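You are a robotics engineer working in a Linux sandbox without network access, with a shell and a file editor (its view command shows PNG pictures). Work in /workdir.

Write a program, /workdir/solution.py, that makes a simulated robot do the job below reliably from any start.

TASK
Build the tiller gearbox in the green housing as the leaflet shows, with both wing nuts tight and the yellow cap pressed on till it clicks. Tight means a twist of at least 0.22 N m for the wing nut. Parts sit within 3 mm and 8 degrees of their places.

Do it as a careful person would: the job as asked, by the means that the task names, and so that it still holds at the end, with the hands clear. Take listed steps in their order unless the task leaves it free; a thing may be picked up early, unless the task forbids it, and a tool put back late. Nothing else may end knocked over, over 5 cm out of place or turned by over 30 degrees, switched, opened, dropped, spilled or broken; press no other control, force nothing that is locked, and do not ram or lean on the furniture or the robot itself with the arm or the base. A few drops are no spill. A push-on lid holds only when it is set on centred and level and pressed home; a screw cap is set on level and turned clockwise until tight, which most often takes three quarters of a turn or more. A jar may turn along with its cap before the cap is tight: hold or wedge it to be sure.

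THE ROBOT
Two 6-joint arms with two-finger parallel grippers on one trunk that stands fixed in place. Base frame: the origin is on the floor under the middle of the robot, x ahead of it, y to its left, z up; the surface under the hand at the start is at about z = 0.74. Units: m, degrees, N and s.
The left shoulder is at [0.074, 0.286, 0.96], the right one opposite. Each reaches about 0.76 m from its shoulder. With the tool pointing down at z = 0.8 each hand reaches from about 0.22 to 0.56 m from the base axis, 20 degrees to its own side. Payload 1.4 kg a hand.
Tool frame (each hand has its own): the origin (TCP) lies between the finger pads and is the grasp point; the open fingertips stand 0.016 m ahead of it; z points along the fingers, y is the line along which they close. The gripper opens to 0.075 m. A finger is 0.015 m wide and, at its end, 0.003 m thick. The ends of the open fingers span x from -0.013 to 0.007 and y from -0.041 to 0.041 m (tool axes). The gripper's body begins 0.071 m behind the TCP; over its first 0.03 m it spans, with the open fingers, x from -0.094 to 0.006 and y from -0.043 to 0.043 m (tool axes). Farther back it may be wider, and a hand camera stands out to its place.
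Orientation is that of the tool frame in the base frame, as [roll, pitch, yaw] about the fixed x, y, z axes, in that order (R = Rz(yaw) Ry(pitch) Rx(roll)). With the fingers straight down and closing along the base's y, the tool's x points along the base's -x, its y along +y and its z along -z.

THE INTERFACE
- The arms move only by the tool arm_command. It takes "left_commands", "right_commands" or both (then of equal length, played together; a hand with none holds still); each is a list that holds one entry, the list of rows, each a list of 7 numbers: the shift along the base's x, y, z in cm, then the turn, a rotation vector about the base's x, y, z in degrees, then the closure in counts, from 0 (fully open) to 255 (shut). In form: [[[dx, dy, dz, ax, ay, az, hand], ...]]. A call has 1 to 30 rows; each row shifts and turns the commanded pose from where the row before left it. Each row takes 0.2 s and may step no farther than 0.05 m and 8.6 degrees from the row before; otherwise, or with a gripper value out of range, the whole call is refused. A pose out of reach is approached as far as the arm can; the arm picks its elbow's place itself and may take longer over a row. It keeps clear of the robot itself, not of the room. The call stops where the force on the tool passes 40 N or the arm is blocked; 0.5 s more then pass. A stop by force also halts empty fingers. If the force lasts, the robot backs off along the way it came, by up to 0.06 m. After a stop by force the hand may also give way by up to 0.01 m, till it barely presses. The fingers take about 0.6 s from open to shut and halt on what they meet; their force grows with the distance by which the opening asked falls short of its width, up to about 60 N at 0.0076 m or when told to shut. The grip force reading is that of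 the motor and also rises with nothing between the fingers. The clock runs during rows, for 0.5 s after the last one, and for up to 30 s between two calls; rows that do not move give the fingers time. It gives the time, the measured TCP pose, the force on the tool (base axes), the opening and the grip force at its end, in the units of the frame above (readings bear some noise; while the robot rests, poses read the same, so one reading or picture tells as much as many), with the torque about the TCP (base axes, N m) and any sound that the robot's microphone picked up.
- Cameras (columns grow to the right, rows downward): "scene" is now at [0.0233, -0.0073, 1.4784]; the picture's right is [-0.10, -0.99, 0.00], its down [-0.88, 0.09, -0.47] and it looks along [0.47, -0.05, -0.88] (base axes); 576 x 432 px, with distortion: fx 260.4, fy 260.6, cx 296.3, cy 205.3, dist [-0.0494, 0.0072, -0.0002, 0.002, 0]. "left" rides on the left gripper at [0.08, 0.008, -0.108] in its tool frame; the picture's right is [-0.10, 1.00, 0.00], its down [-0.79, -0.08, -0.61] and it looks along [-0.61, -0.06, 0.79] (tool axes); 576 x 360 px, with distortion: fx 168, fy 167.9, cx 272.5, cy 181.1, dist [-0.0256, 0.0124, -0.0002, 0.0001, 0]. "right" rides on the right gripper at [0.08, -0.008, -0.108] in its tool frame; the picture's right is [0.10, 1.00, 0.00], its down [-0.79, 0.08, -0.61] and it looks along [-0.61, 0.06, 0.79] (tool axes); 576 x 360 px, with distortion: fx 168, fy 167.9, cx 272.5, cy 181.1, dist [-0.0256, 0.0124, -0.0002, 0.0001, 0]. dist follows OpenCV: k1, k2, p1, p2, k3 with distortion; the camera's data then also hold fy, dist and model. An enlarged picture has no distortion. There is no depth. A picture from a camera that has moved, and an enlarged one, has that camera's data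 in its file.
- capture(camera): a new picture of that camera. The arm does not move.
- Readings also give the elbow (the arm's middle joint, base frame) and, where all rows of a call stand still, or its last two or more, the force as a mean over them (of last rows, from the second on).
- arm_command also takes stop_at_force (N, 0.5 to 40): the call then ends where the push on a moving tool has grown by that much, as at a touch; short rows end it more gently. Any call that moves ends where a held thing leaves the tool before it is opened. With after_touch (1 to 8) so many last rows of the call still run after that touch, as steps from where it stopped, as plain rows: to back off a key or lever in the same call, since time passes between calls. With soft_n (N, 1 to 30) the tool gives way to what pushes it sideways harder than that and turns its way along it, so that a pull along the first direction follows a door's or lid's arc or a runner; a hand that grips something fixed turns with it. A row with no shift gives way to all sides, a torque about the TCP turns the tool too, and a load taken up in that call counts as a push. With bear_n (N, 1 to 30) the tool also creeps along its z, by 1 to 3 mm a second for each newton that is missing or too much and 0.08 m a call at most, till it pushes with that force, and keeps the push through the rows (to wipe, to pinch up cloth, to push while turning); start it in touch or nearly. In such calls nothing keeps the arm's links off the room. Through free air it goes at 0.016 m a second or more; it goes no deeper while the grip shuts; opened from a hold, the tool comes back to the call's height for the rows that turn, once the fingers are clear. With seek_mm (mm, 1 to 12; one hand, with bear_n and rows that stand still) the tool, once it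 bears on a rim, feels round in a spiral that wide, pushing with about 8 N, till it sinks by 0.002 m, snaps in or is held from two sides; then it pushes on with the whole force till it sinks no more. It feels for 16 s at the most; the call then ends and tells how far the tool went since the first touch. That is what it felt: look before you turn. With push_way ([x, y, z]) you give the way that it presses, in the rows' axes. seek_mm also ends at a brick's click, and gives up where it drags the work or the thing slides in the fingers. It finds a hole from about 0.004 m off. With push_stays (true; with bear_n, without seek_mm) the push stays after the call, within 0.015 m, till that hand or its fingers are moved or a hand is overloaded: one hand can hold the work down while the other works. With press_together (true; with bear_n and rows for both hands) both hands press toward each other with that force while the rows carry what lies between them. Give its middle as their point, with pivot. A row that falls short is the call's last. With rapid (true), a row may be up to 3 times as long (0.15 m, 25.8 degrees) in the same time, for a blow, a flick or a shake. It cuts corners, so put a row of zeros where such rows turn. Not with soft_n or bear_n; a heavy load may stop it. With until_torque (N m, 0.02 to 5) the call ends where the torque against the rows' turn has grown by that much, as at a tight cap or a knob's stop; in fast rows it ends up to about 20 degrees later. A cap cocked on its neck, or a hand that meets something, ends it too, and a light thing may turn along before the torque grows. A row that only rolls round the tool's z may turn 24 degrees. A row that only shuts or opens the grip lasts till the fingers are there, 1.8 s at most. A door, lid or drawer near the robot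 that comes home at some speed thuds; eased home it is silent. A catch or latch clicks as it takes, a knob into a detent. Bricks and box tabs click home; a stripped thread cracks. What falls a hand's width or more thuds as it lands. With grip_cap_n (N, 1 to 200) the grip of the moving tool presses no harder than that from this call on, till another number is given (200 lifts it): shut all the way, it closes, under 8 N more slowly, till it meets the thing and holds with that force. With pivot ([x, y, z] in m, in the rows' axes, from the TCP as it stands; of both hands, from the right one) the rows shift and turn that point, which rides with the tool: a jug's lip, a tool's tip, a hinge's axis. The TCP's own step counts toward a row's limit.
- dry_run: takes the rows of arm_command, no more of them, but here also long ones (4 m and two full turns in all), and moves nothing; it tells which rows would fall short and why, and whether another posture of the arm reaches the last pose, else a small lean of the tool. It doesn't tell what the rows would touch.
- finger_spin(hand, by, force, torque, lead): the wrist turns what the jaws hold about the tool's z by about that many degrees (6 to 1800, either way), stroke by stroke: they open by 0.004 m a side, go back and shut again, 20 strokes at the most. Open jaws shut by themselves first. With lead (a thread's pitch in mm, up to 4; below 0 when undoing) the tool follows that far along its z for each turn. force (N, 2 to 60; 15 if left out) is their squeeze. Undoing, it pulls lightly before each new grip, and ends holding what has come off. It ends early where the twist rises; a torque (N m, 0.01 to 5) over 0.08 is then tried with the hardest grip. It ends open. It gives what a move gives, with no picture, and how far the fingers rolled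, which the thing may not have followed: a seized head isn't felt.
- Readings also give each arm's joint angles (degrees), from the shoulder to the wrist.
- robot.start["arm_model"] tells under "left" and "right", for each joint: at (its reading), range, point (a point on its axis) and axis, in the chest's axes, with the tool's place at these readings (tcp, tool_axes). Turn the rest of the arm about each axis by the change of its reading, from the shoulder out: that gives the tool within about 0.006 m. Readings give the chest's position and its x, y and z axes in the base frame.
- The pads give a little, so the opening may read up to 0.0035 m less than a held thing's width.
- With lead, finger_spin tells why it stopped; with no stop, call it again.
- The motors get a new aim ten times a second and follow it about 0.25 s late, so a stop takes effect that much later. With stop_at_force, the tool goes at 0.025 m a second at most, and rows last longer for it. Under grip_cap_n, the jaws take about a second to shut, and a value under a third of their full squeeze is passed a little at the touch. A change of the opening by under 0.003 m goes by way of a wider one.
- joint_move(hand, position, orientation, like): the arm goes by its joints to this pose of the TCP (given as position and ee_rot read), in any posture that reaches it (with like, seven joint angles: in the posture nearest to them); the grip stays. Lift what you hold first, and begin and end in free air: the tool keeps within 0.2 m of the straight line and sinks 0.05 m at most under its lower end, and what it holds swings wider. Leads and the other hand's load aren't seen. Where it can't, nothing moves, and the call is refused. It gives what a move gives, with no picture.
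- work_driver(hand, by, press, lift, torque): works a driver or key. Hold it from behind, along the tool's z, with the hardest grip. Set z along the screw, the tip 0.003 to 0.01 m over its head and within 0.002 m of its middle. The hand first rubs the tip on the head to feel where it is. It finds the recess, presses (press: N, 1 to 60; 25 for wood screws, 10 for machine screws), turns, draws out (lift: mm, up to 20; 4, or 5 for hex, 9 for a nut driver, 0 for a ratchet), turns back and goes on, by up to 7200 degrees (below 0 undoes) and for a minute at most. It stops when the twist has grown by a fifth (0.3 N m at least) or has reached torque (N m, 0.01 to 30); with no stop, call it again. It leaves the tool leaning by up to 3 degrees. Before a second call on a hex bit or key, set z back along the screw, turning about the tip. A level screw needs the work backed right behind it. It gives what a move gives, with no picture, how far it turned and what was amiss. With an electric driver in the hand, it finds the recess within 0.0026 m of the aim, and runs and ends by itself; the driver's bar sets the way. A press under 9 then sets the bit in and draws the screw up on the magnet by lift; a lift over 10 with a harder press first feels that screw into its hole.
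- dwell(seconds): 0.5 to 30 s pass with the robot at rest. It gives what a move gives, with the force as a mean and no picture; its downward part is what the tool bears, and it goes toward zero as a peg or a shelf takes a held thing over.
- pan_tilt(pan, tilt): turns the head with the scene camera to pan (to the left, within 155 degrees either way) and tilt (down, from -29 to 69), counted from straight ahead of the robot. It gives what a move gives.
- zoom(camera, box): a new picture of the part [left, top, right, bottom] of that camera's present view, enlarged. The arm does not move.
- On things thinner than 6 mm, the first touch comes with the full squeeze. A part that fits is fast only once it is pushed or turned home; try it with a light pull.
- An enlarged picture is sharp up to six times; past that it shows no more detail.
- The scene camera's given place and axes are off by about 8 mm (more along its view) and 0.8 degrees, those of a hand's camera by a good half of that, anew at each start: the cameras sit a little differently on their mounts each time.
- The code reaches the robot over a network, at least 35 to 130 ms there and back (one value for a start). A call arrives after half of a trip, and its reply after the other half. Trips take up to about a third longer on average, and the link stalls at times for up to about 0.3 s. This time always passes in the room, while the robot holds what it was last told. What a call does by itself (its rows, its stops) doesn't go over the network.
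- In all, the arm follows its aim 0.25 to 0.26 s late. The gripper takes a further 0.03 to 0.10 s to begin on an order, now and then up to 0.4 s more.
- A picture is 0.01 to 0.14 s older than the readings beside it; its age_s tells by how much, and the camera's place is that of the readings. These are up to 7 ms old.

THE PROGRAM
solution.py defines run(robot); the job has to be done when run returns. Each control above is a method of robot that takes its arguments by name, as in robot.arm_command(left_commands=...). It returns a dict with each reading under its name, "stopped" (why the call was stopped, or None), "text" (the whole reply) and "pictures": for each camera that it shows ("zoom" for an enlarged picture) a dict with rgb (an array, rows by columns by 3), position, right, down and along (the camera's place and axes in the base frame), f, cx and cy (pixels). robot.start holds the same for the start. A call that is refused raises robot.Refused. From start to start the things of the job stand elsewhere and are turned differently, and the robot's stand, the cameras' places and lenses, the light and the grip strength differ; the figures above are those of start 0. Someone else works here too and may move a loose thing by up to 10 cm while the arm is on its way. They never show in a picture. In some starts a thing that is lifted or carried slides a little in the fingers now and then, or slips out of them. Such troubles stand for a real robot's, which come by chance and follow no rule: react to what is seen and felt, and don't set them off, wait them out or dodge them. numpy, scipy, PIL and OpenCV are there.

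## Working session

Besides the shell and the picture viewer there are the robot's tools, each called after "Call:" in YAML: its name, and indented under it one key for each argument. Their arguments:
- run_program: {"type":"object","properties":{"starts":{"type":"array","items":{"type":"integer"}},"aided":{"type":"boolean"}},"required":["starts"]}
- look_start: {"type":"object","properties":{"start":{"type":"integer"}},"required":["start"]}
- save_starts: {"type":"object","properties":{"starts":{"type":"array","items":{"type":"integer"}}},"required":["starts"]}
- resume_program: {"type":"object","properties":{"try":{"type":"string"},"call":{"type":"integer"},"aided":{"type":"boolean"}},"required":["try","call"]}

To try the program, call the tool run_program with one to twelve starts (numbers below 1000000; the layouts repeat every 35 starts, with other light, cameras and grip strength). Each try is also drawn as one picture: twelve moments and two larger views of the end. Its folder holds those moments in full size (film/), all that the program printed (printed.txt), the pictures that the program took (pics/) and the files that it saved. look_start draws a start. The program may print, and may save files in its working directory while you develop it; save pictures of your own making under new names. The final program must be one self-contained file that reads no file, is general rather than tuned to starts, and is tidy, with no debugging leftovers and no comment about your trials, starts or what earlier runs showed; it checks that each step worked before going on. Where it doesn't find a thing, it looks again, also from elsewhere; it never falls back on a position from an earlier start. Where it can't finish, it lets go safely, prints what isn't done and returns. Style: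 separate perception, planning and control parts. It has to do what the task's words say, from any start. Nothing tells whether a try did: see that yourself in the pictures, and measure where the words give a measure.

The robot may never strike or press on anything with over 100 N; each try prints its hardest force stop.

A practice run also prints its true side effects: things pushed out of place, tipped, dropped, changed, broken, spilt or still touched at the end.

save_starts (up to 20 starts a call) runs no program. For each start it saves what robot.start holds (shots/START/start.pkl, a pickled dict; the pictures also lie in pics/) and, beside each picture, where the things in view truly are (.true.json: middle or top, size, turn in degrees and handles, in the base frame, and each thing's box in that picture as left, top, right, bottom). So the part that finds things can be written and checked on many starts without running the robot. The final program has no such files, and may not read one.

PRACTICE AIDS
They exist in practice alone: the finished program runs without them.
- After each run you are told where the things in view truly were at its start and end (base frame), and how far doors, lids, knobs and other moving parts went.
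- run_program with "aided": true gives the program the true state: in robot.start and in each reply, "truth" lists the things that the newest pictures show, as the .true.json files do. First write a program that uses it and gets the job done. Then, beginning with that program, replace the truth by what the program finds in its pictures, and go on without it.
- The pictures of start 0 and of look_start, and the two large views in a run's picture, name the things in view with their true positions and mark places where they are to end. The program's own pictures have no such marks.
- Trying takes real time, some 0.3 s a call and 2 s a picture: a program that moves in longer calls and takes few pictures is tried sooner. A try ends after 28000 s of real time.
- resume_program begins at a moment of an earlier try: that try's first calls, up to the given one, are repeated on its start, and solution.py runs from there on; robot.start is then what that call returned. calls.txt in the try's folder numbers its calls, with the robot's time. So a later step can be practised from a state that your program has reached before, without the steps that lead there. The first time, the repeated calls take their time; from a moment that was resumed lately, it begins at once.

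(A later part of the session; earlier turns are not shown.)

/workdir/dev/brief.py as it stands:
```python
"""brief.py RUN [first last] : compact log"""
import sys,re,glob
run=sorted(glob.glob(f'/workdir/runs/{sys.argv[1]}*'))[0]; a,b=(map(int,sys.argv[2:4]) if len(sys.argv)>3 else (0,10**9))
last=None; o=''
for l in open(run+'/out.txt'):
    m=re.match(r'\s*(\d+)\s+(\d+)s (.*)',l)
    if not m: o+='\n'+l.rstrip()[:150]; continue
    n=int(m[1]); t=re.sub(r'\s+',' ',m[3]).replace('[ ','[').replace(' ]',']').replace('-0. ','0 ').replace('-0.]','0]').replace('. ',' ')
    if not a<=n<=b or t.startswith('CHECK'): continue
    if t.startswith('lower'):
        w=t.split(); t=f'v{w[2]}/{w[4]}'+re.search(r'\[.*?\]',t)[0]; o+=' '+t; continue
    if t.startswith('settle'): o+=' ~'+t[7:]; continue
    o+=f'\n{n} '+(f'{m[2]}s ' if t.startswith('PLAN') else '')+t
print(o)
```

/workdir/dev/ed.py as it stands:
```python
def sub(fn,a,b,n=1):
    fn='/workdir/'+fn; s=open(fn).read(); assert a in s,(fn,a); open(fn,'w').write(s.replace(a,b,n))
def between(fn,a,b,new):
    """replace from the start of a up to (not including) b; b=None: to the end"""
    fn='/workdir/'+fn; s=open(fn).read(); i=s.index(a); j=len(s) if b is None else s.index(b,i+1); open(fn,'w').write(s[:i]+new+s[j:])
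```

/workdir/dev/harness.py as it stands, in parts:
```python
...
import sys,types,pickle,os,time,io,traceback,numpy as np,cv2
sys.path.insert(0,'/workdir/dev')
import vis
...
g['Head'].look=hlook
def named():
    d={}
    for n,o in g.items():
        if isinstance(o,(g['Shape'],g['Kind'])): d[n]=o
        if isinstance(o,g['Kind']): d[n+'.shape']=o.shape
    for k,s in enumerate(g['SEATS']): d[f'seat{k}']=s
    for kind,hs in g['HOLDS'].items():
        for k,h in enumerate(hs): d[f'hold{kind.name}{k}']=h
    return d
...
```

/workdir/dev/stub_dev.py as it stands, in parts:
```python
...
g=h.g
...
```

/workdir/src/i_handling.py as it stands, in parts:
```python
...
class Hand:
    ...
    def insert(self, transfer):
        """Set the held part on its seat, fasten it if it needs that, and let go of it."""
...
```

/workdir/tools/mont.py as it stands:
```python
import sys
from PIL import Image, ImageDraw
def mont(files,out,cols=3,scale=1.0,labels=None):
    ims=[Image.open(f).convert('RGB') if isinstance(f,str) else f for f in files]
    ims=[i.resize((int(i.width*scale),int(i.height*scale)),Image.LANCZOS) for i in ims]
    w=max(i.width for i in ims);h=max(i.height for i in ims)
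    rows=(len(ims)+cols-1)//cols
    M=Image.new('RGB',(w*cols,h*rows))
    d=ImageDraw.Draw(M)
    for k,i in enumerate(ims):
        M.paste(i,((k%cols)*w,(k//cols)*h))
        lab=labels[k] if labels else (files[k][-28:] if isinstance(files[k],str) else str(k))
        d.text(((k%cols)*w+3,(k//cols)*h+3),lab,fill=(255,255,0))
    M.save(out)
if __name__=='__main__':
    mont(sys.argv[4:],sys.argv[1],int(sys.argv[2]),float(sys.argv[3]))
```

```bash
cd /workdir && python3 dev/brief.py 027 | cut -c1-330 | awk '{print}' | grep -vE "^[0-9]+ (swing|nut )" | cut -c1-260 | head -190
```

```text
13 housing [0.476 0.025 0.74] -90.1 leaflet 0.77 [-0.109 0.33 0.129] 3
30 stock gasket 0.75 [0.357 0.325 0.758] t0; cover 0.75 [0.553 0.309 0.762] t0; wing nut 0.62 [0.333 0.059 0.75] t1; input pinion 0.74 [0.316 -0.045 0.781] t0; dowel 0.81 [0.27 -0.208 0.752] t1; wing nut 0.68 [0.5 0.171 0.75] t0; output gear 0.60 [0.518 -0.115
30 115s PLAN input bush right cost 2.4 bush [0.408 -0.187 0.76] lean 24 
32 fix 0.81 1011 [-1.6 9.8 2.1 0.1 -1.6 -0.2] [0.38 0.26 0.64 0.31 0.39 0.23]
34 fix 0.81 919 [2.9 2.4 3.5 -0.1 -0.6 -0.4] [0.32 0.26 0.52 0.22 0.25 0.18]
36 fix 0.82 848 [1.8 -2.4 -0.6 -0.4 -0.4 -0.2] [0.14 0.37 0.58 0.26 0.3 0.14]
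38 find bush 0.68 321 [-1.7 -0.3 -0.5 0.4 0.3 0.] ~[-0.3 -0.5 0.3]
40 gripped 24.0 of 25.6
42 held bush 0.76 260 [-0.3 0 0.4 0 0.4 0.]
44 held bush 0.72 259 [0.3 0 -0.3 0 0.3 0.]
45 fix 0.83 643 [-0.5 4 2.5 0.4 -0.3 -0.2] [0.16 0.2 0.23 0.23 0.25 0.18] ~[0.3 0.2 -1.2]
47 held bush 0.71 258 [0 0 -0.1 0.1 -0.1 0]
48 fix 0.83 628 [-0.1 -0.9 0.2 -0.1 0 -0.1] [0.17 0.2 0.22 0.22 0.24 0.18] v15.3/12.2[-1.2 -1.3] v13.6/5.2[-2.5 -2.5]
51 grope 2 [-0.6 -0.8 -12.5] [1 2 1.4]
52 grope 3.5 [-0.6 0.2 -8.7] [3 3.7 -0.2] v5.7/1.7[-0.4 -0.4] v1.7/-5.3[0 -0.8]
56 fix 0.81 519 [0.2 0.7 1 0.1 0 0] [0.26 0.3 0.34 0.22 0.23 0.21]
56 check 0.66 286 [-0.1 -0.2 0.8 0.8 -0.4 0]
56 225s PLAN middle bush right cost 1.7 bush [0.505 -0.226 0.76] lean 10 
58 find bush 0.68 281 [-2.8 -1.8 -2.6 0.5 -0.1 0.]
60 find bush 0.68 282 [0.6 -0.5 0.8 -0.1 0.2 0.] ~[-0.4 -1.8 0.3] ~[1.6 0 0.3] ~[0 0.5 -0.8]
64 gripped 24.1 of 25.6
66 held bush 0.64 268 [1 -0.2 0.4 0.3 0 0.1]
69 held bush 0.72 269 [0.3 0.1 -0.4 -0.2 0.1 0]
70 fix 0.79 756 [1.5 0.9 1.5 0.3 -0.6 0.1] [0.12 0.22 0.24 0.25 0.3 0.12] ~[0.9 -1 -1.5] ~[-0.7 -1.3 -2.6] ~[-0.6 2.1 2.] ~[-2.2 0.1 -2.2]
75 held bush 0.72 269 [-0.2 0 0.3 0.1 -0.1 0.]
76 fix 0.79 739 [-0.1 -0.6 0 0 -0.2 -0.1] [0.12 0.23 0.24 0.25 0.31 0.12] v14.4/12.5[-0.7 -0.2] v9.5/5.5[-1.3 -1.3] v1.2/-1.5[-1.4 -0.9] v0.1/-8.5[-1.6 -0.8]
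82 fix 0.80 707 [-0.7 1.9 0.9 0.2 -0.2 0.1] [0.11 0.23 0.24 0.27 0.3 0.12]
82 check 0.71 263 [0.2 0 -1.8 -0.4 0 0.]
82 304s PLAN output bush right cost 3.7 bush [0.649 -0.174 0.751] lean 29 
85 find bush 0.70 318 [-0.3 -2.8 -1.3 0 -0.6 0.]
87 find bush 0.70 308 [0.5 0.2 1.2 0 -0.1 0.] ~[0.7 -1.2 1.3] ~[0.5 0.5 2.2]
90 gripped 24.5 of 25.6
93 held bush 0.70 249 [-0.5 0 0.2 -0.1 0 0.1]
95 held bush 0.72 249 [0.5 0 -0.7 0 0.2 0.]
96 fix 0.79 667 [-0.2 1.4 0.3 0.5 0.2 -0.1] [0.22 0.17 0.21 0.18 0.22 0.18] ~[0 -0.5 -0.9]
98 held bush 0.71 250 [-0.2 0 0.2 0 -0.3 0.]
99 fix 0.77 651 [0.8 -0.8 0.8 0.1 0 -0.1] [0.23 0.18 0.19 0.17 0.21 0.19] v15.8/10.2[-1.9 -0.8]
101 grope 2 [0.7 -0.9 -12.4] [2 2 -0.5] v10.8/5.4[-0.2 -1.]
102 held up at 10.8 ~[-0.7 0.5 -2.2] ~[0.4 -1 -1.2] ~[-0.8 0.9 -3.] ~[0 -0.7 -0.2]
107 held bush 0.74 250 [0.9 0.4 -0.5 0 0.1 0.]
108 fix 0.77 650 [-0.5 0.6 -0.5 0.1 0.1 0.1] [0.23 0.18 0.19 0.17 0.21 0.19] v11.3/11.1[0.3 -1.2] v7.0/4.1[-1.1 0.2] v3.4/-2.9[-0.4 0.4]
113 fix 0.75 573 [-0.6 1.5 0.5 0.1 0 0.1] [0.44 0.31 0.36 0.2 0.22 0.24]
113 check 0.66 271 [-0.4 -0.3 0 -0.7 -0.5 0.]
113 396s PLAN input pinion left cost 0.7 input pinion [0.316 -0.045 0.781] lean 0 
116 fix 0.71 955 [-10 -0.1 0.1 -0.9 0.9 0.1] [0.3 0.31 0.61 0.38 0.43 0.22]
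118 fix 0.72 835 [3.6 0.5 1.7 0 -0.2 0.1] [0.33 0.24 0.51 0.25 0.26 0.2]
120 fix 0.69 732 [2.3 2.8 -0.7 0.1 -0.4 0.1] [0.15 0.41 0.63 0.33 0.34 0.15]
122 find input pinion 0.62 229 [-4.6 -4.1 0.9 -0.7 0.6 0.1]
124 find input pinion 0.60 229 [-0.3 1 0.4 0.2 -0.2 -0.2] ~[0.6 0.1 1.2]
126 gripped 11.0 of 11.9
128 held input pinion 0.52 158 [-0.8 -0.4 0.2 0.5 -0.3 -0.1]
130 held input pinion 0.59 157 [0.6 0.2 -1.2 -0.1 -0.1 0.2]
131 fix 0.73 618 [0.7 -0.9 -0.8 0 -0.8 0.2] [0.18 0.33 0.45 0.42 0.4 0.19] ~[1.3 -1.8 -0.7] ~[0.6 -0.6 0.6]
134 held input pinion 0.61 156 [0.1 0.1 -0.4 0 -0.2 -0.2]
135 fix 0.72 610 [-0.7 -1.5 0.5 0 -0.5 -0.1] [0.18 0.32 0.42 0.4 0.4 0.19] v16.7/16.0[-0.8 0.1] v10.2/9.0[-0.4 -0.5] v4.0/2.0[-0.9 0.4] v0.5/-5.0[-0.7 -0.1]
141 fix 0.73 492 [0.3 0 0 0.2 -0.4 0.1] [0.25 0.41 0.71 0.53 0.45 0.27]
141 check 0.54 226 [0 -0.3 -0.6 0.3 0 0.4]
141 486s PLAN double gear right cost 6.5 double gear [0.601 -0.35 0.773] lean 25 [0.281 -0.066 0.752]
144 find double gear 0.54 405 [-2.2 -1.6 -1.6 1.5 2.3 0.]
146 find double gear 0.50 416 [1.1 -0.5 -0.2 0.4 0 0.] ~[-0.2 -0.3 0.7]
148 gripped 11.5 of 11.9
151 held double gear 0.42 383 [0.4 0.1 1.5 -0.6 -0.4 0] ~[0.1 -0.6 -2.8] v6.8/3.8[-0.5 -0.8] v-0.6/-3.2[-0.8 -1.] v-1.4/-10.2[-1.6 -2.3]
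157 538s PLAN double gear left cost 2.5 double gear [0.297 -0.043 0.772] lean 28 
160 find double gear 0.57 414 [0.3 -2.1 -9.3 15.2 -8.1 2.1]
160 550s PLAN double gear left cost 1.5 double gear [0.294 -0.05 0.769] lean 16 
162 find double gear 0.64 334 [4.2 0.2 1.1 -0.1 -0.2 0] ~[1.2 0.4 0.9] ~[-0.3 0.2 -1.]
165 gripped 11.4 of 11.9
168 held double gear 0.65 298 [-2 -0.6 0.7 1.4 0 -1.6]
170 held double gear 0.68 299 [0.1 0.1 -0.4 -0.1 -0.2 -0.1]
171 fix 0.71 640 [3.3 -0.2 2.5 -0.1 -0.3 0.1] [0.14 0.25 0.36 0.35 0.33 0.13] ~[4.2 3.8 3.3] ~[0.7 1.7 -0.1] ~[2.8 -0.7 1.9] ~[0.2 -0.1 1.6]
176 held double gear 0.69 300 [0 0.1 -0.1 -0.1 -0.1 0.]
177 fix 0.71 667 [0.8 -0.3 0.9 0 -0.1 0] [0.14 0.25 0.35 0.34 0.33 0.13] v18.6/15.5[-1.1 1.] v10.7/8.5[1.2 0.3] v2.7/1.5[0.6 0] v-0.1/-5.5[0.7 -0.3]
183 fix 0.72 738 [-0.9 -1.3 0.1 -0.1 0 -0.2] [0.14 0.26 0.35 0.33 0.32 0.13]
183 check 0.75 313 [1.9 -0.4 1.6 0 0 0.]
183 small wheel [0.34, 0.54, 0.54, 0.54, 0.55, 0.29] 233
183 613s PLAN output gear right cost 1.3 output gear [0.518 -0.115 0.785] lean 15 
187 find output gear 0.57 455 [2.2 0.5 -2.7 0 -0.5 0.2]
189 find output gear 0.58 455 [0.1 -1.1 0.1 0.1 0.1 -0.1] ~[-0.5 -0.9 0.4]
191 gripped 11.5 of 11.9
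194 held output gear 0.57 370 [-0.6 -0.6 0.1 0.4 -0.2 -0.1]
196 held output gear 0.57 368 [0.6 0.1 -0.8 0 0.4 0]
197 fix 0.78 637 [0.2 2.2 1.5 0 0 0.2] [0.17 0.19 0.4 0.22 0.26 0.15] ~[0 4.5 -1.4] ~[1.5 1.3 0.7] ~[0.9 0.2 -1.4] ~[0.9 -0.2 -0.1]
202 held output gear 0.56 369 [-0.3 0.1 0.3 0 -0.2 0.]
203 fix 0.79 608 [0.8 -1.7 -0.3 -0.2 0.1 -0.3] [0.17 0.18 0.39 0.23 0.27 0.15] v17.5/17.0[0.5 -0.3] v12.9/10.0[-0.9 -1.6] v4.2/3.0[-0.5 -1.1] v-1.2/-4.0[-1.5 -0.7]
209 fix 0.79 664 [-1.3 1.4 -0.4 0 0.1 0.2] [0.19 0.21 0.41 0.23 0.29 0.17]
209 check 0.60 442 [0 -0.9 -0.2 -0.3 0.3 -0.1]
209 685s PLAN far dowel left cost 2.1 dowel [0.27 -0.208 0.752] lean 21 
213 find dowel 0.43 134 [-4.4 -1 3.2 -0.6 1.3 0] ~[-0.7 1 -0.4]
215 gripped 8.4 of 10.0
218 held dowel 0.40 87 [-0.6 0.8 -3.8 -1.6 0.9 0.6]
220 held dowel 0.40 106 [1.3 0.2 -2.3 0.6 -0.7 -0.2]
221 fix 0.72 449 [0.2 2.6 -1.9 0.2 0.2 0.2] [0.19 0.37 0.47 0.5 0.44 0.22] ~[0.5 1 -2.9] ~[0.1 0.5 -2.2] ~[-0.2 -0.1 -2.]
225 held dowel 0.46 101 [0 -0.5 0 1.7 -0.1 -0.6]
226 fix 0.69 434 [-1 -1.7 1.2 -0.1 0.1 -0.2] [0.15 0.25 0.3 0.35 0.32 0.15] v12.8/6.8[-1.4 1.4]
228 grope 2 [-2.3 1.6 -12.7] [2 -0.9 1.3]
229 grope 3.5 [-2.3 0.3 -13.4] [4.8 -3.2 1.1]
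230 grope 5 [4.1 -2 -9.7] [3.3 -1.6 -0.2] v5.1/2.7[-0.8 0] v3.0/-4.3[-0.6 0.3]
234 fix 0.73 230 [0.8 0.8 -0.1 0.1 -0.2 0.2] [0.47 0.6 0.79 0.73 0.62 0.46]
234 check 0.60 87 [0 0.2 -0.1 0.9 0.8 0]
234 766s PLAN near dowel right cost 0.7 dowel [0.497 -0.33 0.761] lean 1 
237 find dowel 0.56 132 [-4 -1.9 -0.9 -1 2.4 0.] ~[0.9 0.8 0.8]
239 gripped 8.4 of 10.0
241 held dowel 0.61 80 [-0.5 -0.2 1.6 0.7 -0.4 0.]
244 held dowel 0.68 79 [-0.6 0.2 1.5 -0.3 1.5 0.]
245 fix 0.79 703 [0.9 2.2 1.5 0.2 -0.8 0.1] [0.14 0.25 0.3 0.27 0.33 0.13] ~[-0.6 0.9 -2.8] ~[-0.1 -0.6 -2.5] ~[-0.2 -0.4 0.2]
249 held dowel 0.63 79 [0.9 -0.2 -1.4 0.6 -0.4 0]
250 fix 0.78 675 [0 -2.4 -0.3 -0.4 -0.3 -0.1] [0.14 0.26 0.3 0.28 0.31 0.13] v8.1/8.3[0.6 -0.2] v3.5/1.3[-0.2 -0.9] v-1.4/-5.7[0.1 -1.5]
255 fix 0.80 472 [0.5 0.4 0.5 0.2 -0.5 0] [0.21 0.48 0.53 0.44 0.36 0.22]
255 check 0.74 99 [0.1 -0.1 -0.6 -0.1 -0.9 0]
255 831s PLAN gasket left cost 1.0 gasket [0.357 0.325 0.758] lean 0 
260 find gasket 0.71 396 [1.1 4 -1.3 1.5 0.5 -0.2] ~[0.3 0.4 0.2]
262 gripped 7.9 of 8.9
264 held gasket 0.68 311 [-0.6 -0.2 0.7 -0.9 0.6 0.6]
266 held gasket 0.62 312 [0.1 0.2 -1.1 1.3 -0.1 -0.3]
267 fix 0.71 344 [0.1 -0.3 0 0.4 -0.4 -0.1] [0.29 0.53 0.68 0.46 0.44 0.24] ~[1.1 1.6 -0.4 0.4 1.6 -0.2] ~[0.2 -0.1 0.2 0.1 -0.1 0.1]
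270 held gasket 0.65 311 [0.2 -0.1 -0.4 0.4 -0.1 0.]
271 fix 0.65 331 [0.5 1.2 -0.1 0.4 -0.4 0.2] [0.35 0.49 0.76 0.49 0.48 0.27] v33.7/30.7[-0.7 -0.7] v33.6/23.7[-3.3 0.3]
273 held up at 33.6 ~[-1 -0.7 0 -0.5 -0.7 0.] ~[-1.1 0.2 -2.2 -0.7 0.2 -1.9] ~[1.2 0.9 1 0.7 0.9 1.6] ~[-1.3 1.3 -2.6 -2.2 1.3 -1.9]
278 held gasket 0.63 312 [0 0.1 0 -0.5 0.3 0]
279 fix 0.70 342 [0.5 0.7 0.1 0.3 -0.4 0.1] [0.29 0.54 0.66 0.48 0.47 0.26] v34.2/32.7[0.1 1.1] v33.8/25.7[-1.1 0.9]
281 held up at 33.8 ~[0.3 0.3 1 -0.1 0.3 1.1]
283 held gasket 0.63 312 [0 0 0 -0.2 0.1 -0.1]
284 fix 0.66 328 [0.4 0.3 -0.2 0.2 -0.3 0.1] [0.32 0.5 0.68 0.48 0.47 0.26] v31.2/29.6[1.2 -0.8] v23.9/22.6[1.8 -0.7] v18.0/15.6[1.8 -0.3] v16.6/8.6[1.1 -1.1]
288 held up at 16.6
290 held gasket 0.66 310 [0 -0.1 -0.2 -1 0.5 0]
291 fix 0.73 268 [0.1 0.2 0.4 0 0.3 -0.1] [0.33 0.45 0.57 0.59 0.59 0.36] v18.2/15.7[1.3 -0.4] v17.6/8.7[1.2 -0.3]
293 held up at 17.6
295 held gasket 0.64 310 [0 0 0 -0.2 0.1 0]
296 fix 0.73 265 [-0.1 0.4 0 0.1 0.2 0.] [0.35 0.48 0.56 0.57 0.58 0.35] v17.2/15.7[1.7 -0.5] v14.4/8.7[1.7 -0.7]
298 held up at 14.4
300 held gasket 0.64 309 [0 0 -0.2 -0.3 -0.1 0.]
301 fix 0.74 264 [0.1 0.6 -0.1 0.1 0.2 0.] [0.34 0.46 0.55 0.6 0.57 0.36] v18.3/14.3[0.7 0.7] v16.9/7.3[0.4 0.8]
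303 held up at 16.9
305 held gasket 0.64 309 [0 0 -0.3 -0.7 0.4 0]
306 fix 0.72 266 [0.4 0.6 0.4 0.1 0.1 0.1] [0.36 0.51 0.55 0.57 0.57 0.34] v15.0/14.5[2.3 -0.2] v13.3/7.5[2.5 0.1]
308 held up at 13.3
310 held gasket 0.65 305 [-0.1 -0.1 -0.6 -0.7 -0.1 0.1]
311 fix 0.71 265 [-0.5 -0.2 -0.4 0.1 0.3 -0.2] [0.36 0.51 0.57 0.63 0.6 0.35] v17.9/14.9[1.1 -0.7] v16.6/7.9[0.5 -1.1]
313 held up at 16.6
315 held gasket 0.65 306 [0 0.1 -0.6 -0.6 0.4 -0.1]
316 fix 0.66 299 [0 0.3 0.6 0.2 -0.1 0.1] [0.39 0.6 0.61 0.59 0.54 0.33] v17.4/14.2[2.2 -1.5] v15.9/7.2[2 -2.1]
318 held up at 15.9
320 held gasket 0.64 305 [0 -0.1 -0.2 -1.1 0.8 0.]
321 fix 0.67 299 [0.1 1.4 -0.2 0.1 0.2 0.1] [0.36 0.54 0.58 0.66 0.53 0.34] v19.1/15.9[1.2 2.3] v18.2/8.9[0.6 2.4]
323 held up at 18.2
325 held gasket 0.65 306 [0 0.1 -0.3 0 0 0]
326 fix 0.64 301 [0.6 0.5 0.1 0.2 -0.2 0.] [0.39 0.62 0.62 0.61 0.57 0.31] v19.4/17.2[3.3 0.2] v18.5/10.2[2.4 0.3]
328 held up at 18.5
330 held gasket 0.65 306 [0 -0.1 0.3 -0.4 0.3 0.1]
331 fix 0.64 301 [-0.7 -0.3 0 0.1 0.1 0.] [0.4 0.62 0.6 0.6 0.58 0.32] v20.8/18.7[0.8 0.1] v17.5/11.7[0.8 -0.3]
333 held up at 17.5
335 held gasket 0.66 305 [0 0.1 -0.5 0.4 -0.2 0]
336 fix 0.64 302 [0.3 0.1 0.1 0.2 -0.2 0] [0.4 0.62 0.64 0.59 0.54 0.31] v18.5/16.6[3.8 0.3] v17.0/9.6[3.1 -1.2]
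338 held up at 17.0
340 held gasket 0.66 306 [0.1 -0.1 0.4 -0.6 0.3 0.1]
341 fix 0.64 299 [-0.8 0.9 0.1 0.3 0 0.] [0.42 0.63 0.63 0.66 0.56 0.35] v18.4/15.7[-0.1 0.8] v17.5/8.7[-0.9 1.]
343 held up at 17.5
345 held gasket 0.65 306 [0 0.2 -0.2 -0.1 0 -0.1]
346 fix 0.64 300 [1.1 1.2 0 0.2 -0.2 0.1] [0.39 0.65 0.62 0.62 0.55 0.31] v18.2/16.9[3 2.] v17.8/9.9[2.6 1.9]
348 held up at 17.8
350 held gasket 0.67 307 [-0.1 0 -0.3 0.2 0 0.]
351 fix 0.62 300 [-1.4 -1.5 0 0 0.1 -0.1] [0.44 0.62 0.63 0.64 0.64 0.33] v17.3/15.8[0.3 -0.8] v10.5/8.8[1 -1.5] v5.3/1.8[1.2 -1.] v5.3/-5.2[-0.8 -1.2]
357 fix 0.68 330 [0.8 2 0.9 0.2 -0.1 0.2] [0.26 0.51 0.55 0.48 0.37 0.25]
357 check 0.69 291 [-0.3 -0.1 -0.5 0.3 0.4 0.1]
357 1121s PLAN cover left cost 1.2 cover [0.553 0.309 0.762] lean 15 
359 find cover 0.68 787 [1 0.7 -2.7 0.4 0.1 -0.2] ~[-0.1 0.1 0.4]
361 gripped 26.7 of 27.6
364 held cover 0.61 717 [0.2 0.4 0.1 -0.7 -0.7 -0.6]
366 held cover 0.63 719 [0 0 0.1 0 0.1 0]
367 fix 0.63 438 [-0.7 -1.6 0.9 -0.7 0.6 0] [0.33 0.43 1.18 0.43 0.72 0.25]
368 witness 0.66 0.62 774 [-0.1 0.1 0.1] [0.8 0 0.2 -0.2 -0.3 -0.1] [0.95 0.19 1.32 0.53 0.56 0.39] ~[1.9 0.4 -2.2 2.5 0.4 -1.8] ~[1.3 -0.3 -0.5 1.1 -0.3 0.6] ~[1.6 -1.7 1.6 1.4 -1.7 2.8] ~[-0.2 0.3 -0.8 0.3 0.3 -0.3]
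373 held cover 0.62 719 [0 0 0 0 0 0]
374 fix 0.58 490 [-0.6 0 0 -0.2 0.5 -0.1] [0.29 0.42 1.05 0.42 0.68 0.25]
375 witness 0.68 0.62 776 [0 0.1 0.1] [0.5 0.5 0.2 -0.1 -0.3 -0.1] [0.95 0.19 1.31 0.53 0.57 0.39] v41.5/40.1[-1 -1.5] v36.1/33.1[-0.9 1.1] v27.7/26.1[0.9 0.7] v21.7/19.1[-0.1 1.2] v12.7/12.1[0.7 1.4] v8.0/5.1[0.2 0.9] v-0.6/-1.9[0.7 1.]
384 fix 0.56 271 [-1.5 -1.1 -0.1 -0.4 -0.5 -0.2] [0.31 0.36 0.65 0.36 0.47 0.24]
384 check 0.63 610 [0.3 -0.4 -0.6 -0.1 0.3 0]
384 1212s PLAN left wing nut left cost 2.0 wing nut [0.333 0.059 0.75] lean 5 
386 find wing nut 0.53 272 [2.5 -1.5 1.5 -0.4 0.4 -0.3] ~[2 -0.8 1.2] ~[-0.7 0.6 0.3]
389 gripped 14.5 of 16.0
391 held wing nut 0.47 215 [-3.9 0 3.4 0.2 -1 1.2]
394 held wing nut 0.49 216 [0.2 0.1 -0.2 -0.3 0 0.5]
395 fix 0.55 604 [-1.6 -1.3 -1.8 -0.6 0.2 0.1] [0.23 0.26 0.65 0.34 0.33 0.25] ~[-0.2 0.1 -2.9] ~[0.6 0 -0.6]
398 held wing nut 0.51 215 [0.2 0 -0.1 0 0.2 0.5]
399 fix 0.54 557 [-0.1 -1.4 0.9 -0.4 -0.3 -0.1] [0.25 0.26 0.62 0.35 0.34 0.29] v7.0/6.1[-0.2 -0.4] v6.5/-0.9[-0.3 -0.5]
403 pull: rose 0.6 [1.2 -0.1 -5.6]
405  nut 0.60 [-0.5 0.5 7.4] lag -3
408  nut 0.51 [0.5 0.3 7.2] lag 0
411  nut 0.51 [-0.7 0.3 6.3] lag 0
414  nut 0.51 [0.1 -0.2 6.1] lag 0
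```

View /workdir/runs/027_start11/film.png

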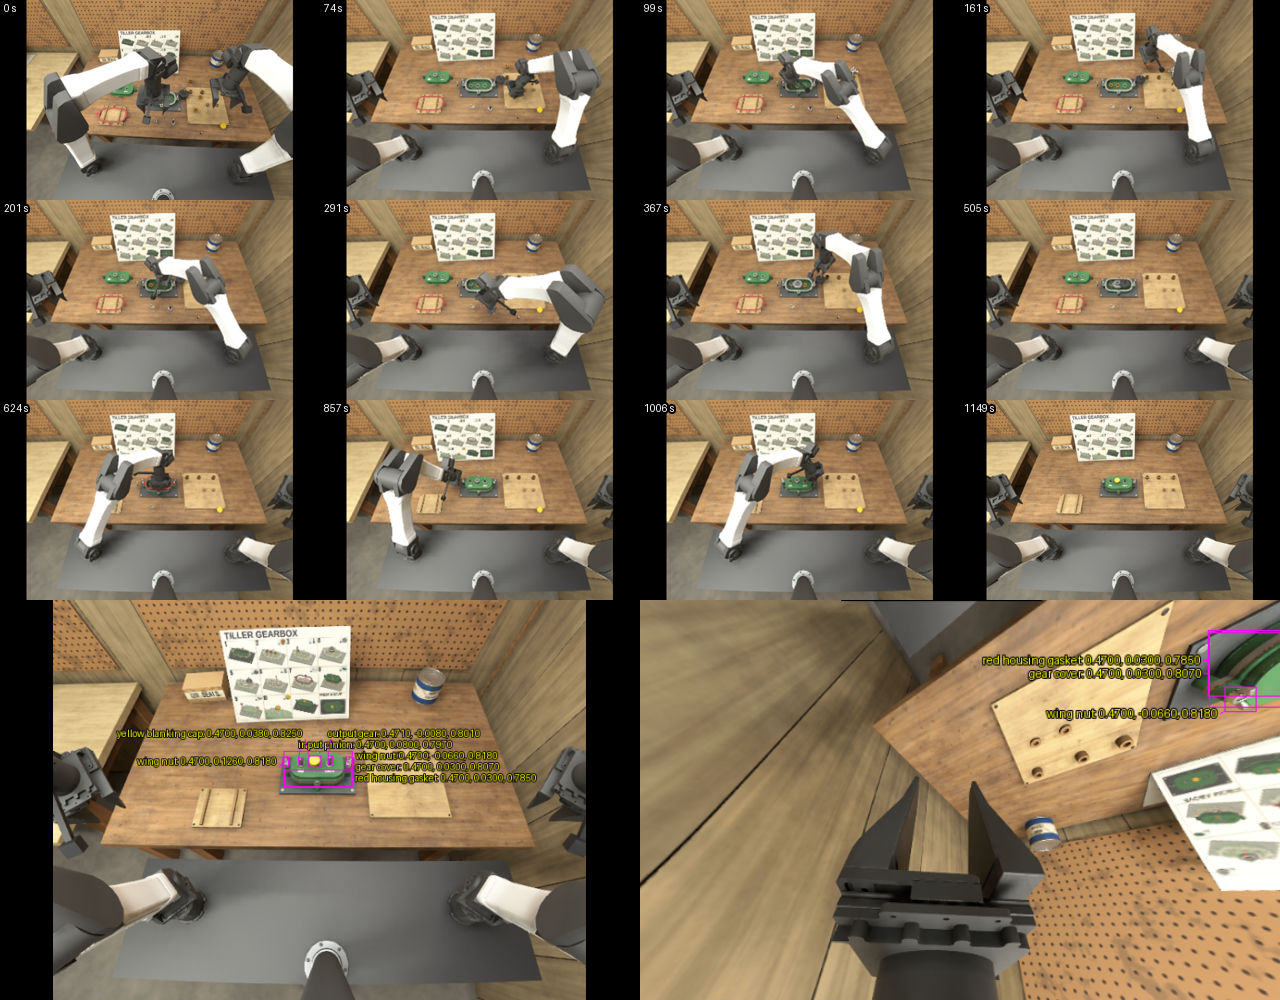

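```bash
cd /workdir && python3 dev/brief.py 027 400 600 | cut -c1-150 | grep -vE "^[0-9]+ swing to -?[0-9]:" | awk 'NR<4 || NR>22' | head -90; rm -f view/*; ls runs/027_start11/dbg | sed -n '/0270/,/0360/p' | tr '\n' ' '; python3 tools/mont.py view/a.png 3 1 runs/027_start11/dbg/{0279,0290,0291,0325,0326,0357}.jpg; sed -n '/ 288 /,/ 298 /p' runs/027_start11/out.txt | cut -c1-140
```

```text
 v7.0/6.1[-0.2 -0.4] v6.5/-0.9[-0.3 -0.5]
402 swing to 187: 187 turned 0 w 14.3 [-0.1 0.4 0.8] [3.5 -1.7 2.3] [0.17 0.18 0.07]
403 pull: rose 0.6 [1.2 -0.1 -5.6]
430 swing to 187: 186 turned 1609 w 15.0 [-0.6 -3.1 0.8] [-3.7 2 0.1] [0.01 -0.18 0.06]
432  nut 0.51 [0 -0.5 2.3] lag 0
433 swing to 187: 187 turned 1788 w 15.3 [-0.9 -1.6 1.] [4.6 -3.1 2.7] [0.17 0.29 0.08]
435  nut 0.50 [0.3 0.4 1.] lag 0
436 swing to 187: 187 turned 1968 w 15.2 [-0.7 -1 -0.7] [5.2 -2.3 2.4] [0.19 0.48 0.09]
438  nut 0.51 [0.7 1.3 -0.3] lag 0
439 HEARD None stopped in row 6 (left hand): the torque grew by the amount asked; the commanded pose is n
439 swing to 187: 69 turned 2149 w 14.1 [-0.8 0.5 0.7] [0.6 -0.7 0.1] [-0.05 -0.04 -0.07]
440 swing to 69: 69 turned 2212 w 50.1 [-0.1 -0.1 1.] [-0.9 0.9 -0.4] [-0.01 -0.04 -0.02]
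441  nut 0.49 [-1.5 0.2 1.3] lag 21
442 swing to 48: 47 turned 2190 w 50.1 [1.8 1.2 1.8] [-4 1 0.1] [-0.03 -0.05 -0.02]
443  nut 0.52 [-0.1 2.1 -0.1] lag 1
444 HEARD None stopped in row 10 (left hand): the torque grew by the amount asked; the commanded pose is 
444 swing to 117: 70 turned 2190 w 14.2 [3.3 0.5 1.8] [1.8 0.5 -0.1] [0.1 0 -0.05]
446 fix 0.59 652 [-1.7 0.9 0.5 0.1 0.1 -0.2] [0.41 0.26 0.65 0.39 0.38 0.32]
446 check 0.34 256 [-0.1 -1.5 -1.2 -1.4 -1 -1.2]
448 fix 0.56 491 [2.8 -2.7 -0.4 -0.8 -0.3 0.3] [0.41 0.23 1.27 0.45 0.39 0.36]
448 check 0.45 236 [-1 0.1 1.4 0.7 0.1 7.6]
448 1494s PLAN right wing nut left cost 8.2 wing nut [0.5 0.171 0.75] lean 35 
450 find wing nut 0.49 259 [-2.7 3.5 1.3 0.7 0.3 -0.3] ~[1.4 0 1.] ~[-0.6 0.4 -0.4]
453 gripped 14.1 of 16.0
455 held wing nut 0.41 202 [-3.6 0.2 3.5 -2.9 -0.9 -3.8]
457 held wing nut 0.47 202 [-0.7 -0.1 1.1 -0.3 -0.2 -0.3]
458 fix 0.55 877 [-1.6 -3.3 -0.4 -0.7 -0.2 0.] [0.33 0.32 0.29 0.19 0.25 0.22] ~[0.1 0.4 -1.9]
460 held wing nut 0.44 202 [0.3 -0.1 -0.5 0.2 -0.2 -0.7]
461 fix 0.54 909 [0.5 0.5 0.9 -0.1 -0.2 -0.2] [0.31 0.26 0.26 0.16 0.26 0.22] v11.2/7.4[-3.2 1.8] v7.0/0.4[-1.3 1.5]
464 swing to 97: 97 turned 0 w 14.2 [-1.5 2.3 0.9] [1.6 -1.2 -1.4] [-0.09 0.06 0.1]
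465 pull: rose 0.9 [1.5 -1.1 -4.3]
466 swing to 76: 76 turned 97 w 50.3 [-1.4 -0.9 0.3] [4 -3.4 0.8] [0.1 0.01 -0.04]
467  nut 0.43 [1.2 0.5 7.9] lag 0
468 swing to 97: 96 turned 97 w 15.0 [-0.4 -0.1 1.2] [1.6 -0.9 0.3] [-0.01 0.18 0.11]
470  nut 0.38 [-2.8 -1.9 8.] lag -0
471 swing to 97: 96 turned 117 w 37.0 [0.4 5.4 -4.1] [-4.3 1.6 -0.4] [-0.11 0.19 0.1]
473  nut 0.40 [-0.3 -1.1 6.4] lag -0
474 swing to 97: 97 turned 207 w 2.2 [0 -0.3 -7.3] [-3.3 4.2 1.3] [0.08 -0.1 0.07]
476  nut 0.35 [-0.2 -1.4 5.8] lag -2
477 swing to 97: 96 turned 299 w 36.3 [-1.3 2.6 -3.8] [-6.2 3.3 1.2] [-0.12 -0.05 0.09]
479  nut 0.38 [-0.1 -1.7 6.5] lag 3
480 swing to 97: 96 turned 386 w 2.5 [0.4 -0.4 -6.6] [-5.9 4.6 1.7] [-0.26 -0.16 0.]
482  nut 0.37 [-2.9 -2.1 6.1] lag -2
483 swing to 97: 96 turned 476 w 36.7 [-0.2 3.8 -4.5] [-1.9 2.4 -0.4] [-0.02 0.23 0.05]
485  nut 0.42 [-0.7 -1.4 5.] lag -1
486 swing to 97: 97 turned 569 w 0.2 [-1.6 5 -3.8] [-2.8 1 0.4] [0 -0.05 0.06]
488  nut 0.39 [-0.5 -0.4 5.7] lag -4
489 swing to 97: 97 turned 662 w 3.5 [-1.7 5.7 -5.5] [-5 2.4 -0.3] [-0.15 -0.07 0.08]
490 swing to 11: 11 turned 752 w 50.3 [-1.3 1.8 -4.2] [-3.1 4.8 0.] [-0.08 -0.03 -0.04]
491  nut 0.37 [-0.1 -2 5.] lag 1
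492 swing to 97: 97 turned 751 w 15.0 [-1.2 2.2 -3.] [-5 2.6 0.] [-0.04 0.03 0.11]
494  nut 0.36 [-1.5 -1.7 5.] lag -1
495 swing to 97: 96 turned 838 w 37.0 [-1.4 2.3 -4.7] [-5.3 3.2 0.8] [-0.11 -0.08 0.07]
497  nut 0.39 [-0.1 -1.6 4.8] lag 3
498 swing to 97: 97 turned 925 w 15.1 [-1.4 2.8 -4.1] [-5 3.4 0.8] [-0.04 0.02 0.09]
500  nut 0.34 [0 -1.3 4.2] lag -2
501 swing to 97: 96 turned 1017 w 36.8 [0.3 3 -4.1] [2 -1.6 0.3] [0.04 0.14 0.08]
503  nut 0.38 [0.8 -1.5 3.9] lag 3
504 swing to 97: 96 turned 1106 w 2.4 [0 -1.7 -8.2] [-6.6 4.2 3.1] [-0.06 -0.13 0.1]
506  nut 0.37 [-1.9 -1.7 3.8] lag -5
507 swing to 97: 96 turned 1199 w 36.8 [0 4.5 -5.5] [-3.9 2.4 0.2] [-0.12 0.21 0.08]
508 swing to 11: 11 turned 1292 w 49.9 [-0.5 1.7 -4.4] [-2.9 4.3 0.1] [-0.07 -0.01 -0.06]
509  nut 0.36 [-1.3 -1.5 3.6] lag 0
510 swing to 97: 96 turned 1291 w 14.0 [-1.2 2.5 -5.2] [2.6 -1.6 0.2] [-0.05 0.15 0.02]
512  nut 0.39 [1 -1.8 2.3] lag 3
513 swing to 97: 96 turned 1374 w 36.3 [-0.7 2.4 -3.7] [-5.1 3.1 -0.8] [-0.06 -0.06 0.09]
515  nut 0.40 [0 -2.2 3.1] lag 8
516 swing to 97: 97 turned 1456 w 14.0 [-0.9 2 -3.6] [-5.2 3.6 -0.1] [-0.1 -0.03 0.06]
517 swing to 88: 88 turned 1549 w 50.0 [0.6 -0.1 2.9] [3.7 -2.5 -0.9] [0.06 0.05 -0.06]
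518  nut 0.41 [1.9 -3.9 2.8] lag 10
519 swing to 78: 79 turned 1539 w 50.0 [0.5 1.2 1.3] [-1.9 1.8 0.8] [-0.06 -0.04 -0.04]
520  nut 0.44 [1.5 -2.1 2.6] lag 0
521 swing to 97: 96 turned 1539 w 15.4 [1.1 1.5 2.2] [-4.2 2.9 0.4] [-0.17 0.02 0.09]
523  nut 0.38 [-1.6 -1.9 3.] lag -3
524 swing to 97: 96 turned 1560 w 37.0 [-0.2 3.7 -4.4] [-3.5 1.8 0.4] [-0.06 0.26 0.04]
526  nut 0.34 [2 -1.4 2.2] lag 1
527 swing to 97: 97 turned 1648 w 15.1 [0.1 2.4 -1.8] [-4.2 4.3 0.1] [-0.15 0.07 0.07]
529  nut 0.36 [-1.2 -1.8 1.8] lag -3
530 swing to 97: 96 turned 1739 w 36.5 [-0.4 3.9 -4.8] [3.2 -1.6 1.] [0.03 0.37 0.06]
532  nut 0.30 [0.1 -1.9 1.3] lag 2
533 swing to 19: 19 turned 1830 w 50.4 [1.8 2.6 0.1] [3.3 -4.7 0.3] [0.02 0.07 0.03]
534  nut 0.38 [4.2 0.1 1.7] lag 7
536  nut 0.44 [-0.5 -1.5 1.4] lag -2
537 swing to 97: 97 turned 1825 w 15.1 [0.5 4.4 -3.5] [-5.5 3.1 1.2] [-0.27 -0.05 0.08]
539  nut 0.39 [-2.2 -1.4 1.7] lag -1
540 swing to 97: 96 turned 1920 w 36.8 [-0.2 3.7 -3.8] [-2.5 2.4 0.] [-0.05 0.24 0.05]
542  nut 0.39 [-1.5 -1.8 1.6] lag 1
543 swing to 97: 96 turned 2006 w 14.9 [-1.3 2.1 -3.3] [3 -2.5 1.9] [0.09 0.1 0.08]
545  nut 0.36 [-2.6 -1.5 1.3] lag -1
546 swing to 97: 96 turned 2096 w 36.6 [-1.2 3.4 -4.7] [2 -1.2 -0.5] [0 0.36 0.12]
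0270.jpg 0271.jpg 0278.jpg 0279.jpg 0283.jpg 0284.jpg 0290.jpg 0291.jpg 0295.jpg 0296.jpg 0300.jpg 0301.jpg 0305.jpg 0306.jpg 0310.jpg 0311.jpg 0315.jpg 0316.jpg 0320.jpg 0321.jpg 0325.jpg 0326.jpg 0330.jpg 0331.jpg 0335.jpg 0336.jpg 0340.jpg 0341.jpg 0345.jpg 0346.jpg 0350.jpg 0351.jpg 0357.jpg 0359.jpg 0364.jpg 0366.jpg 0367.jpg 0368.jpg 0373.jpg 0374.jpg 0375.jpg 0384.jpg 0391.jpg 0394.jpg 0395.jpg 0398.jpg 0399.jpg 0405.jpg 0408.jpg 0411.jpg 0414.jpg 0417.jpg 0420.jpg 0423.jpg 0426.jpg 0429.jpg 0432.jpg 0435.jpg 0438.jpg 0441.jpg 0443.jpg 0446.jpg 0448.jpg 0455.jpg 0457.jpg 0458.jpg 0460.jpg 0461.jpg 0467.jpg 0470.jpg 0473.jpg 0476.jpg 0479.jpg 0482.jpg 0485.jpg 0488.jpg 0491.jpg 0494.jpg 0497.jpg 0500.jpg 0503.jpg 0506.jpg 0509.jpg 0512.jpg 0515.jpg 0518.jpg 0520.jpg 0523.jpg 0526.jpg 0529.jpg 0532.jpg 0534.jpg 0536.jpg 0539.jpg 0542.jpg 0545.jpg 0548.jpg 0551.jpg 0554.jpg 0557.jpg 0559.jpg 0561.jpg 0571.jpg 0573.jpg 0574.jpg 0579.jpg 0580.jpg 0587.jpg  288  929s lower left 16.6 level 8.6 [ 1.1 -1.1] [-3.3  2.1  1.8]
 288  929s held up at 16.6
 290  934s held gasket 0.66 310 [ 0.  -0.1 -0.2 -1.   0.5 -0. ]
 291  936s fix 0.73 268 [ 0.1  0.2  0.4  0.   0.3 -0.1] [0.33 0.45 0.57 0.59 0.59 0.36]
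 292  940s lower left 18.2 level 15.7 [ 1.3 -0.4] [-0.3  0.2  0.2]
 293  943s lower left 17.6 level 8.7 [ 1.2 -0.3] [-0.3  0.8  2.6]
 293  943s held up at 17.6
 295  949s held gasket 0.64 310 [-0.  -0.   0.  -0.2  0.1 -0. ]
 296  950s fix 0.73 265 [-0.1  0.4 -0.   0.1  0.2  0. ] [0.35 0.48 0.56 0.57 0.58 0.35]
 297  954s lower left 17.2 level 15.7 [ 1.7 -0.5] [ 0.6 -0.2 -0.2]
 298  957s lower left 14.4 level 8.7 [ 1.7 -0.7] [-0.2 -1.   2.1]
```

View /workdir/view/a.png

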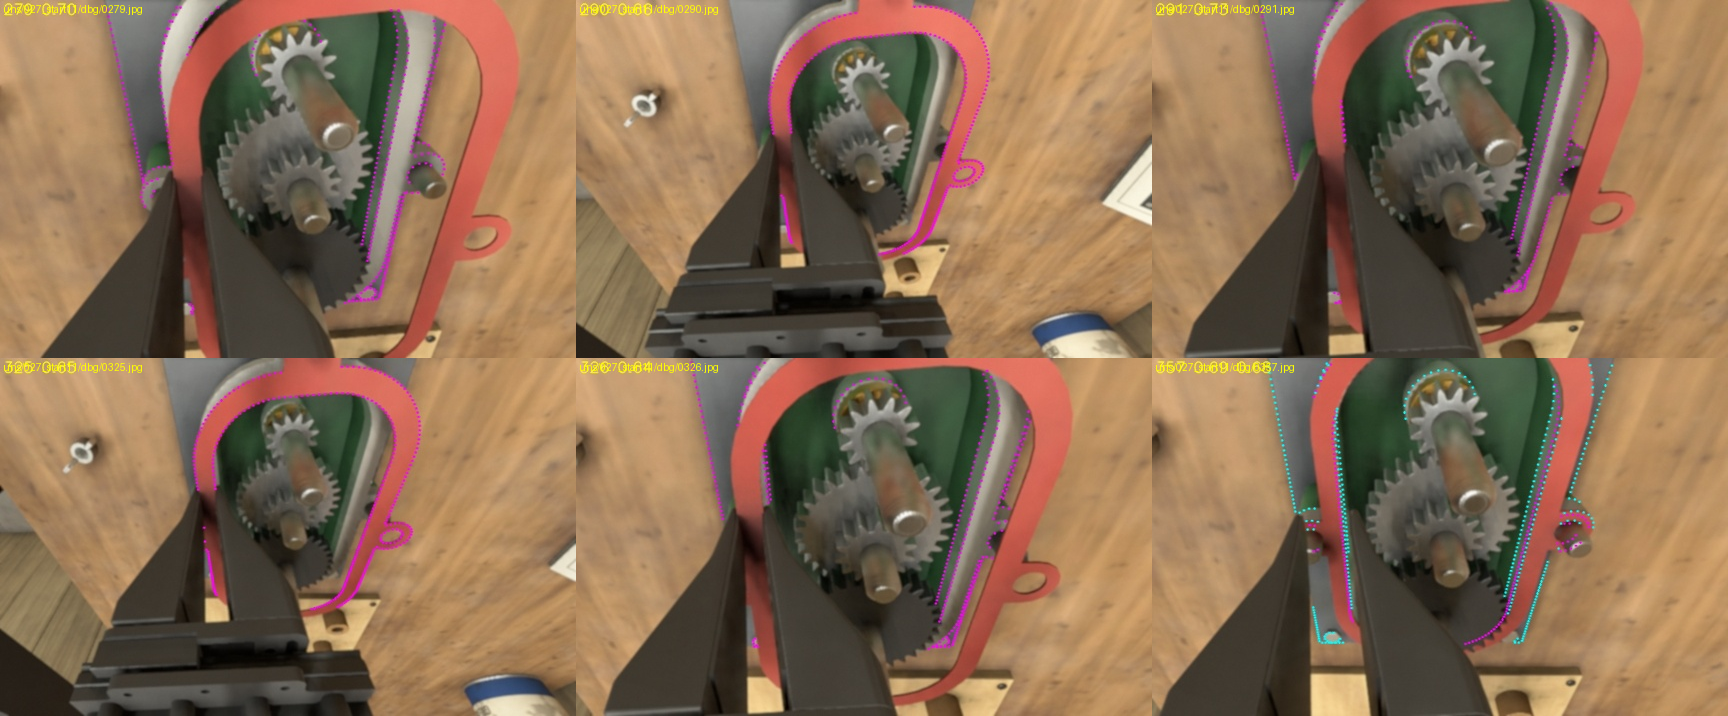

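```bash
cd /workdir && python3 dev/brief.py 027 546 600 | cut -c1-150; rm -f view/*; python3 tools/mont.py view/a.png 3 1 runs/027_start11/dbg/{0213,0218,0225,0446,0474,0476,0482,0532,0151}.jpg 2>/dev/null || python3 tools/mont.py view/a.png 3 1 runs/027_start11/dbg/{0213,0218,0225,0446,0457,0476,0482,0532,0151}.jpg; cat /tmp/t10.txt | wc -l
```

```text
546 swing to 97: 96 turned 2096 w 36.6 [-1.2 3.4 -4.7] [2 -1.2 -0.5] [0 0.36 0.12]
547 swing to 6: 6 turned 2187 w 50.5 [-1.2 0.4 -5.7] [-3.3 4.1 -0.3] [-0.05 -0.02 0.]
548  nut 0.37 [0.6 -0.9 0.4] lag -0
549 swing to 97: 96 turned 2187 w 15.1 [-0.9 2.4 -2.4] [-4.2 3.2 0.5] [-0.01 0.12 0.05]
550 swing to 7: 7 turned 2277 w 50.1 [-0.4 2.5 -4.4] [-3.2 3.6 0.7] [-0.07 0 -0.07]
551  nut 0.44 [-4.1 -1.7 0.6] lag 2
552 HEARD None stopped in row 9 (left hand): the torque grew by the amount asked; the commanded pose is n
552 swing to 97: 95 turned 2275 w 36.8 [-1 2.4 -4.6] [-0.5 -0.6 -0.1] [0.02 -0.02 0.]
553 swing to 2: 3 turned 2363 w 50.9 [-2.4 -0.7 -4.7] [-4 4.8 -1.1] [-0.06 -0.01 -0.03]
554  nut 0.41 [-2.6 -1.7 0.4] lag -2
555 swing to 73: 74 turned 2365 w 0.0 [-3.9 6.3 -6.6] [-1.3 0.5 1.] [-0.03 -0.06 0.01]
556 swing to 75: 75 turned 2436 w 49.9 [-3.2 1.6 -5.1] [-1.3 1.5 0.5] [-0.04 -0.01 0.05]
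557  nut 0.45 [2.4 1.7 0.1] lag 73
558 swing to 2: 2 turned 2363 w 49.9 [-3.6 -2.4 -5.2] [1.5 -3 -0.8] [0.06 0.06 0.01]
559  nut 0.42 [-1.7 -1.4 1.2] lag -2
561 fix 0.57 646 [-1.4 -1.6 -0.2 -0.2 0 -0.2] [0.75 0.3 0.48 0.3 0.38 0.48]
561 check 0.44 270 [0.1 -0.7 0.5 -0.4 0.8 0.6]
561 1873s PLAN cap right cost 2.5 cap [0.318 -0.343 0.752] lean 14 
564 find cap 0.50 255 [-4.1 1.2 -0.8 -3.3 0.5 -1.5]
566 find cap 0.51 261 [1.4 -0.4 -0.8 4.4 -3.9 2.6] ~[-1.9 1.3 -1.6] ~[-0.5 0.3 0.1]
569 gripped 33.3 of 34.0
571 held cap 0.48 240 [0.1 0.1 -0.2 -1.2 0.5 -0.3]
573 held cap 0.46 250 [0.1 0.1 -0.1 -0.9 0.4 -0.2]
574 fix 0.56 523 [2 3.1 -0.2 0.6 -0.2 -0.1] [0.15 0.31 0.56 0.45 0.29 0.19] ~[-2.1 0.9 -2.6] ~[-1.6 -1.2 -2.7] ~[1 0 1.2] ~[-0.3 0 1.2]
579 held cap 0.49 250 [0 0 0 0.2 0.1 0.]
580 fix 0.56 477 [-0.9 0.1 0.1 0.2 0.1 0.] [0.16 0.33 0.57 0.67 0.31 0.2] v2.5/4.8[-0.3 -0.3] v2.1/-2.2[-1.3 0.1]
583 press 8.0 [1.9 0.8 5.3]
584 HEARD snap None
584 press 16.0 [-0.1 -0.4 7.1]
585 press 24.0 [-4.1 -3.5 6.9]
587 fix 0.60 668 [1.7 -0.2 0.2 0.4 -0.1 -0.2] [0.16 0.26 0.51 0.41 0.3 0.17]
587 check 0.57 259 [0.3 -0.4 1.3 -1.3 -0.3 0]
9Traceback (most recent call last):
  File "/workdir/tools/mont.py", line 16, in <module>
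    mont(sys.argv[4:],sys.argv[1],int(sys.argv[2]),float(sys.argv[3]))
    ~~~~^^^^^^^^^^^^^^^^^^^^^^^^^^^^^^^^^^^^^^^^^^^^^^^^^^^^^^^^^^^^^^
  File "/workdir/tools/mont.py", line 4, in mont
    ims=[Image.open(f).convert('RGB') if isinstance(f,str) else f for f in files]
         ~~~~~~~~~~^^^
    fp = builtins.open(filename, "rb")
FileNotFoundError: [Errno 2] No such file or directory: 'runs/027_start11/dbg/0213.jpg'
```

View /workdir/view/a.png

```text
The path /workdir/view/a.png does not exist. Please provide a valid path.
```

```bash
cd /workdir && python3 - <<'EOF'
import sys; sys.path.insert(0,'/workdir/dev')
from ed import *
sub('dev/harness.py',"def named():","""_fp=g['View'].for_parts
def fp(self,*a,**k):
    v=_fp(self,*a,**k)
    if hasattr(self,'tag') and self.tag[1]!='head': v.tag=self.tag
    return v
g['View'].for_parts=fp
def named():""")
EOF
rm -f view/*; cp runs/027_start11/my/0213_*.png /tmp/p213.png; python3 tools/mont.py view/a.png 3 1 /tmp/p213.png runs/027_start11/dbg/{0218,0225,0446,0457,0476,0532,0151,0573}.jpg
```

```text
(no output)
```

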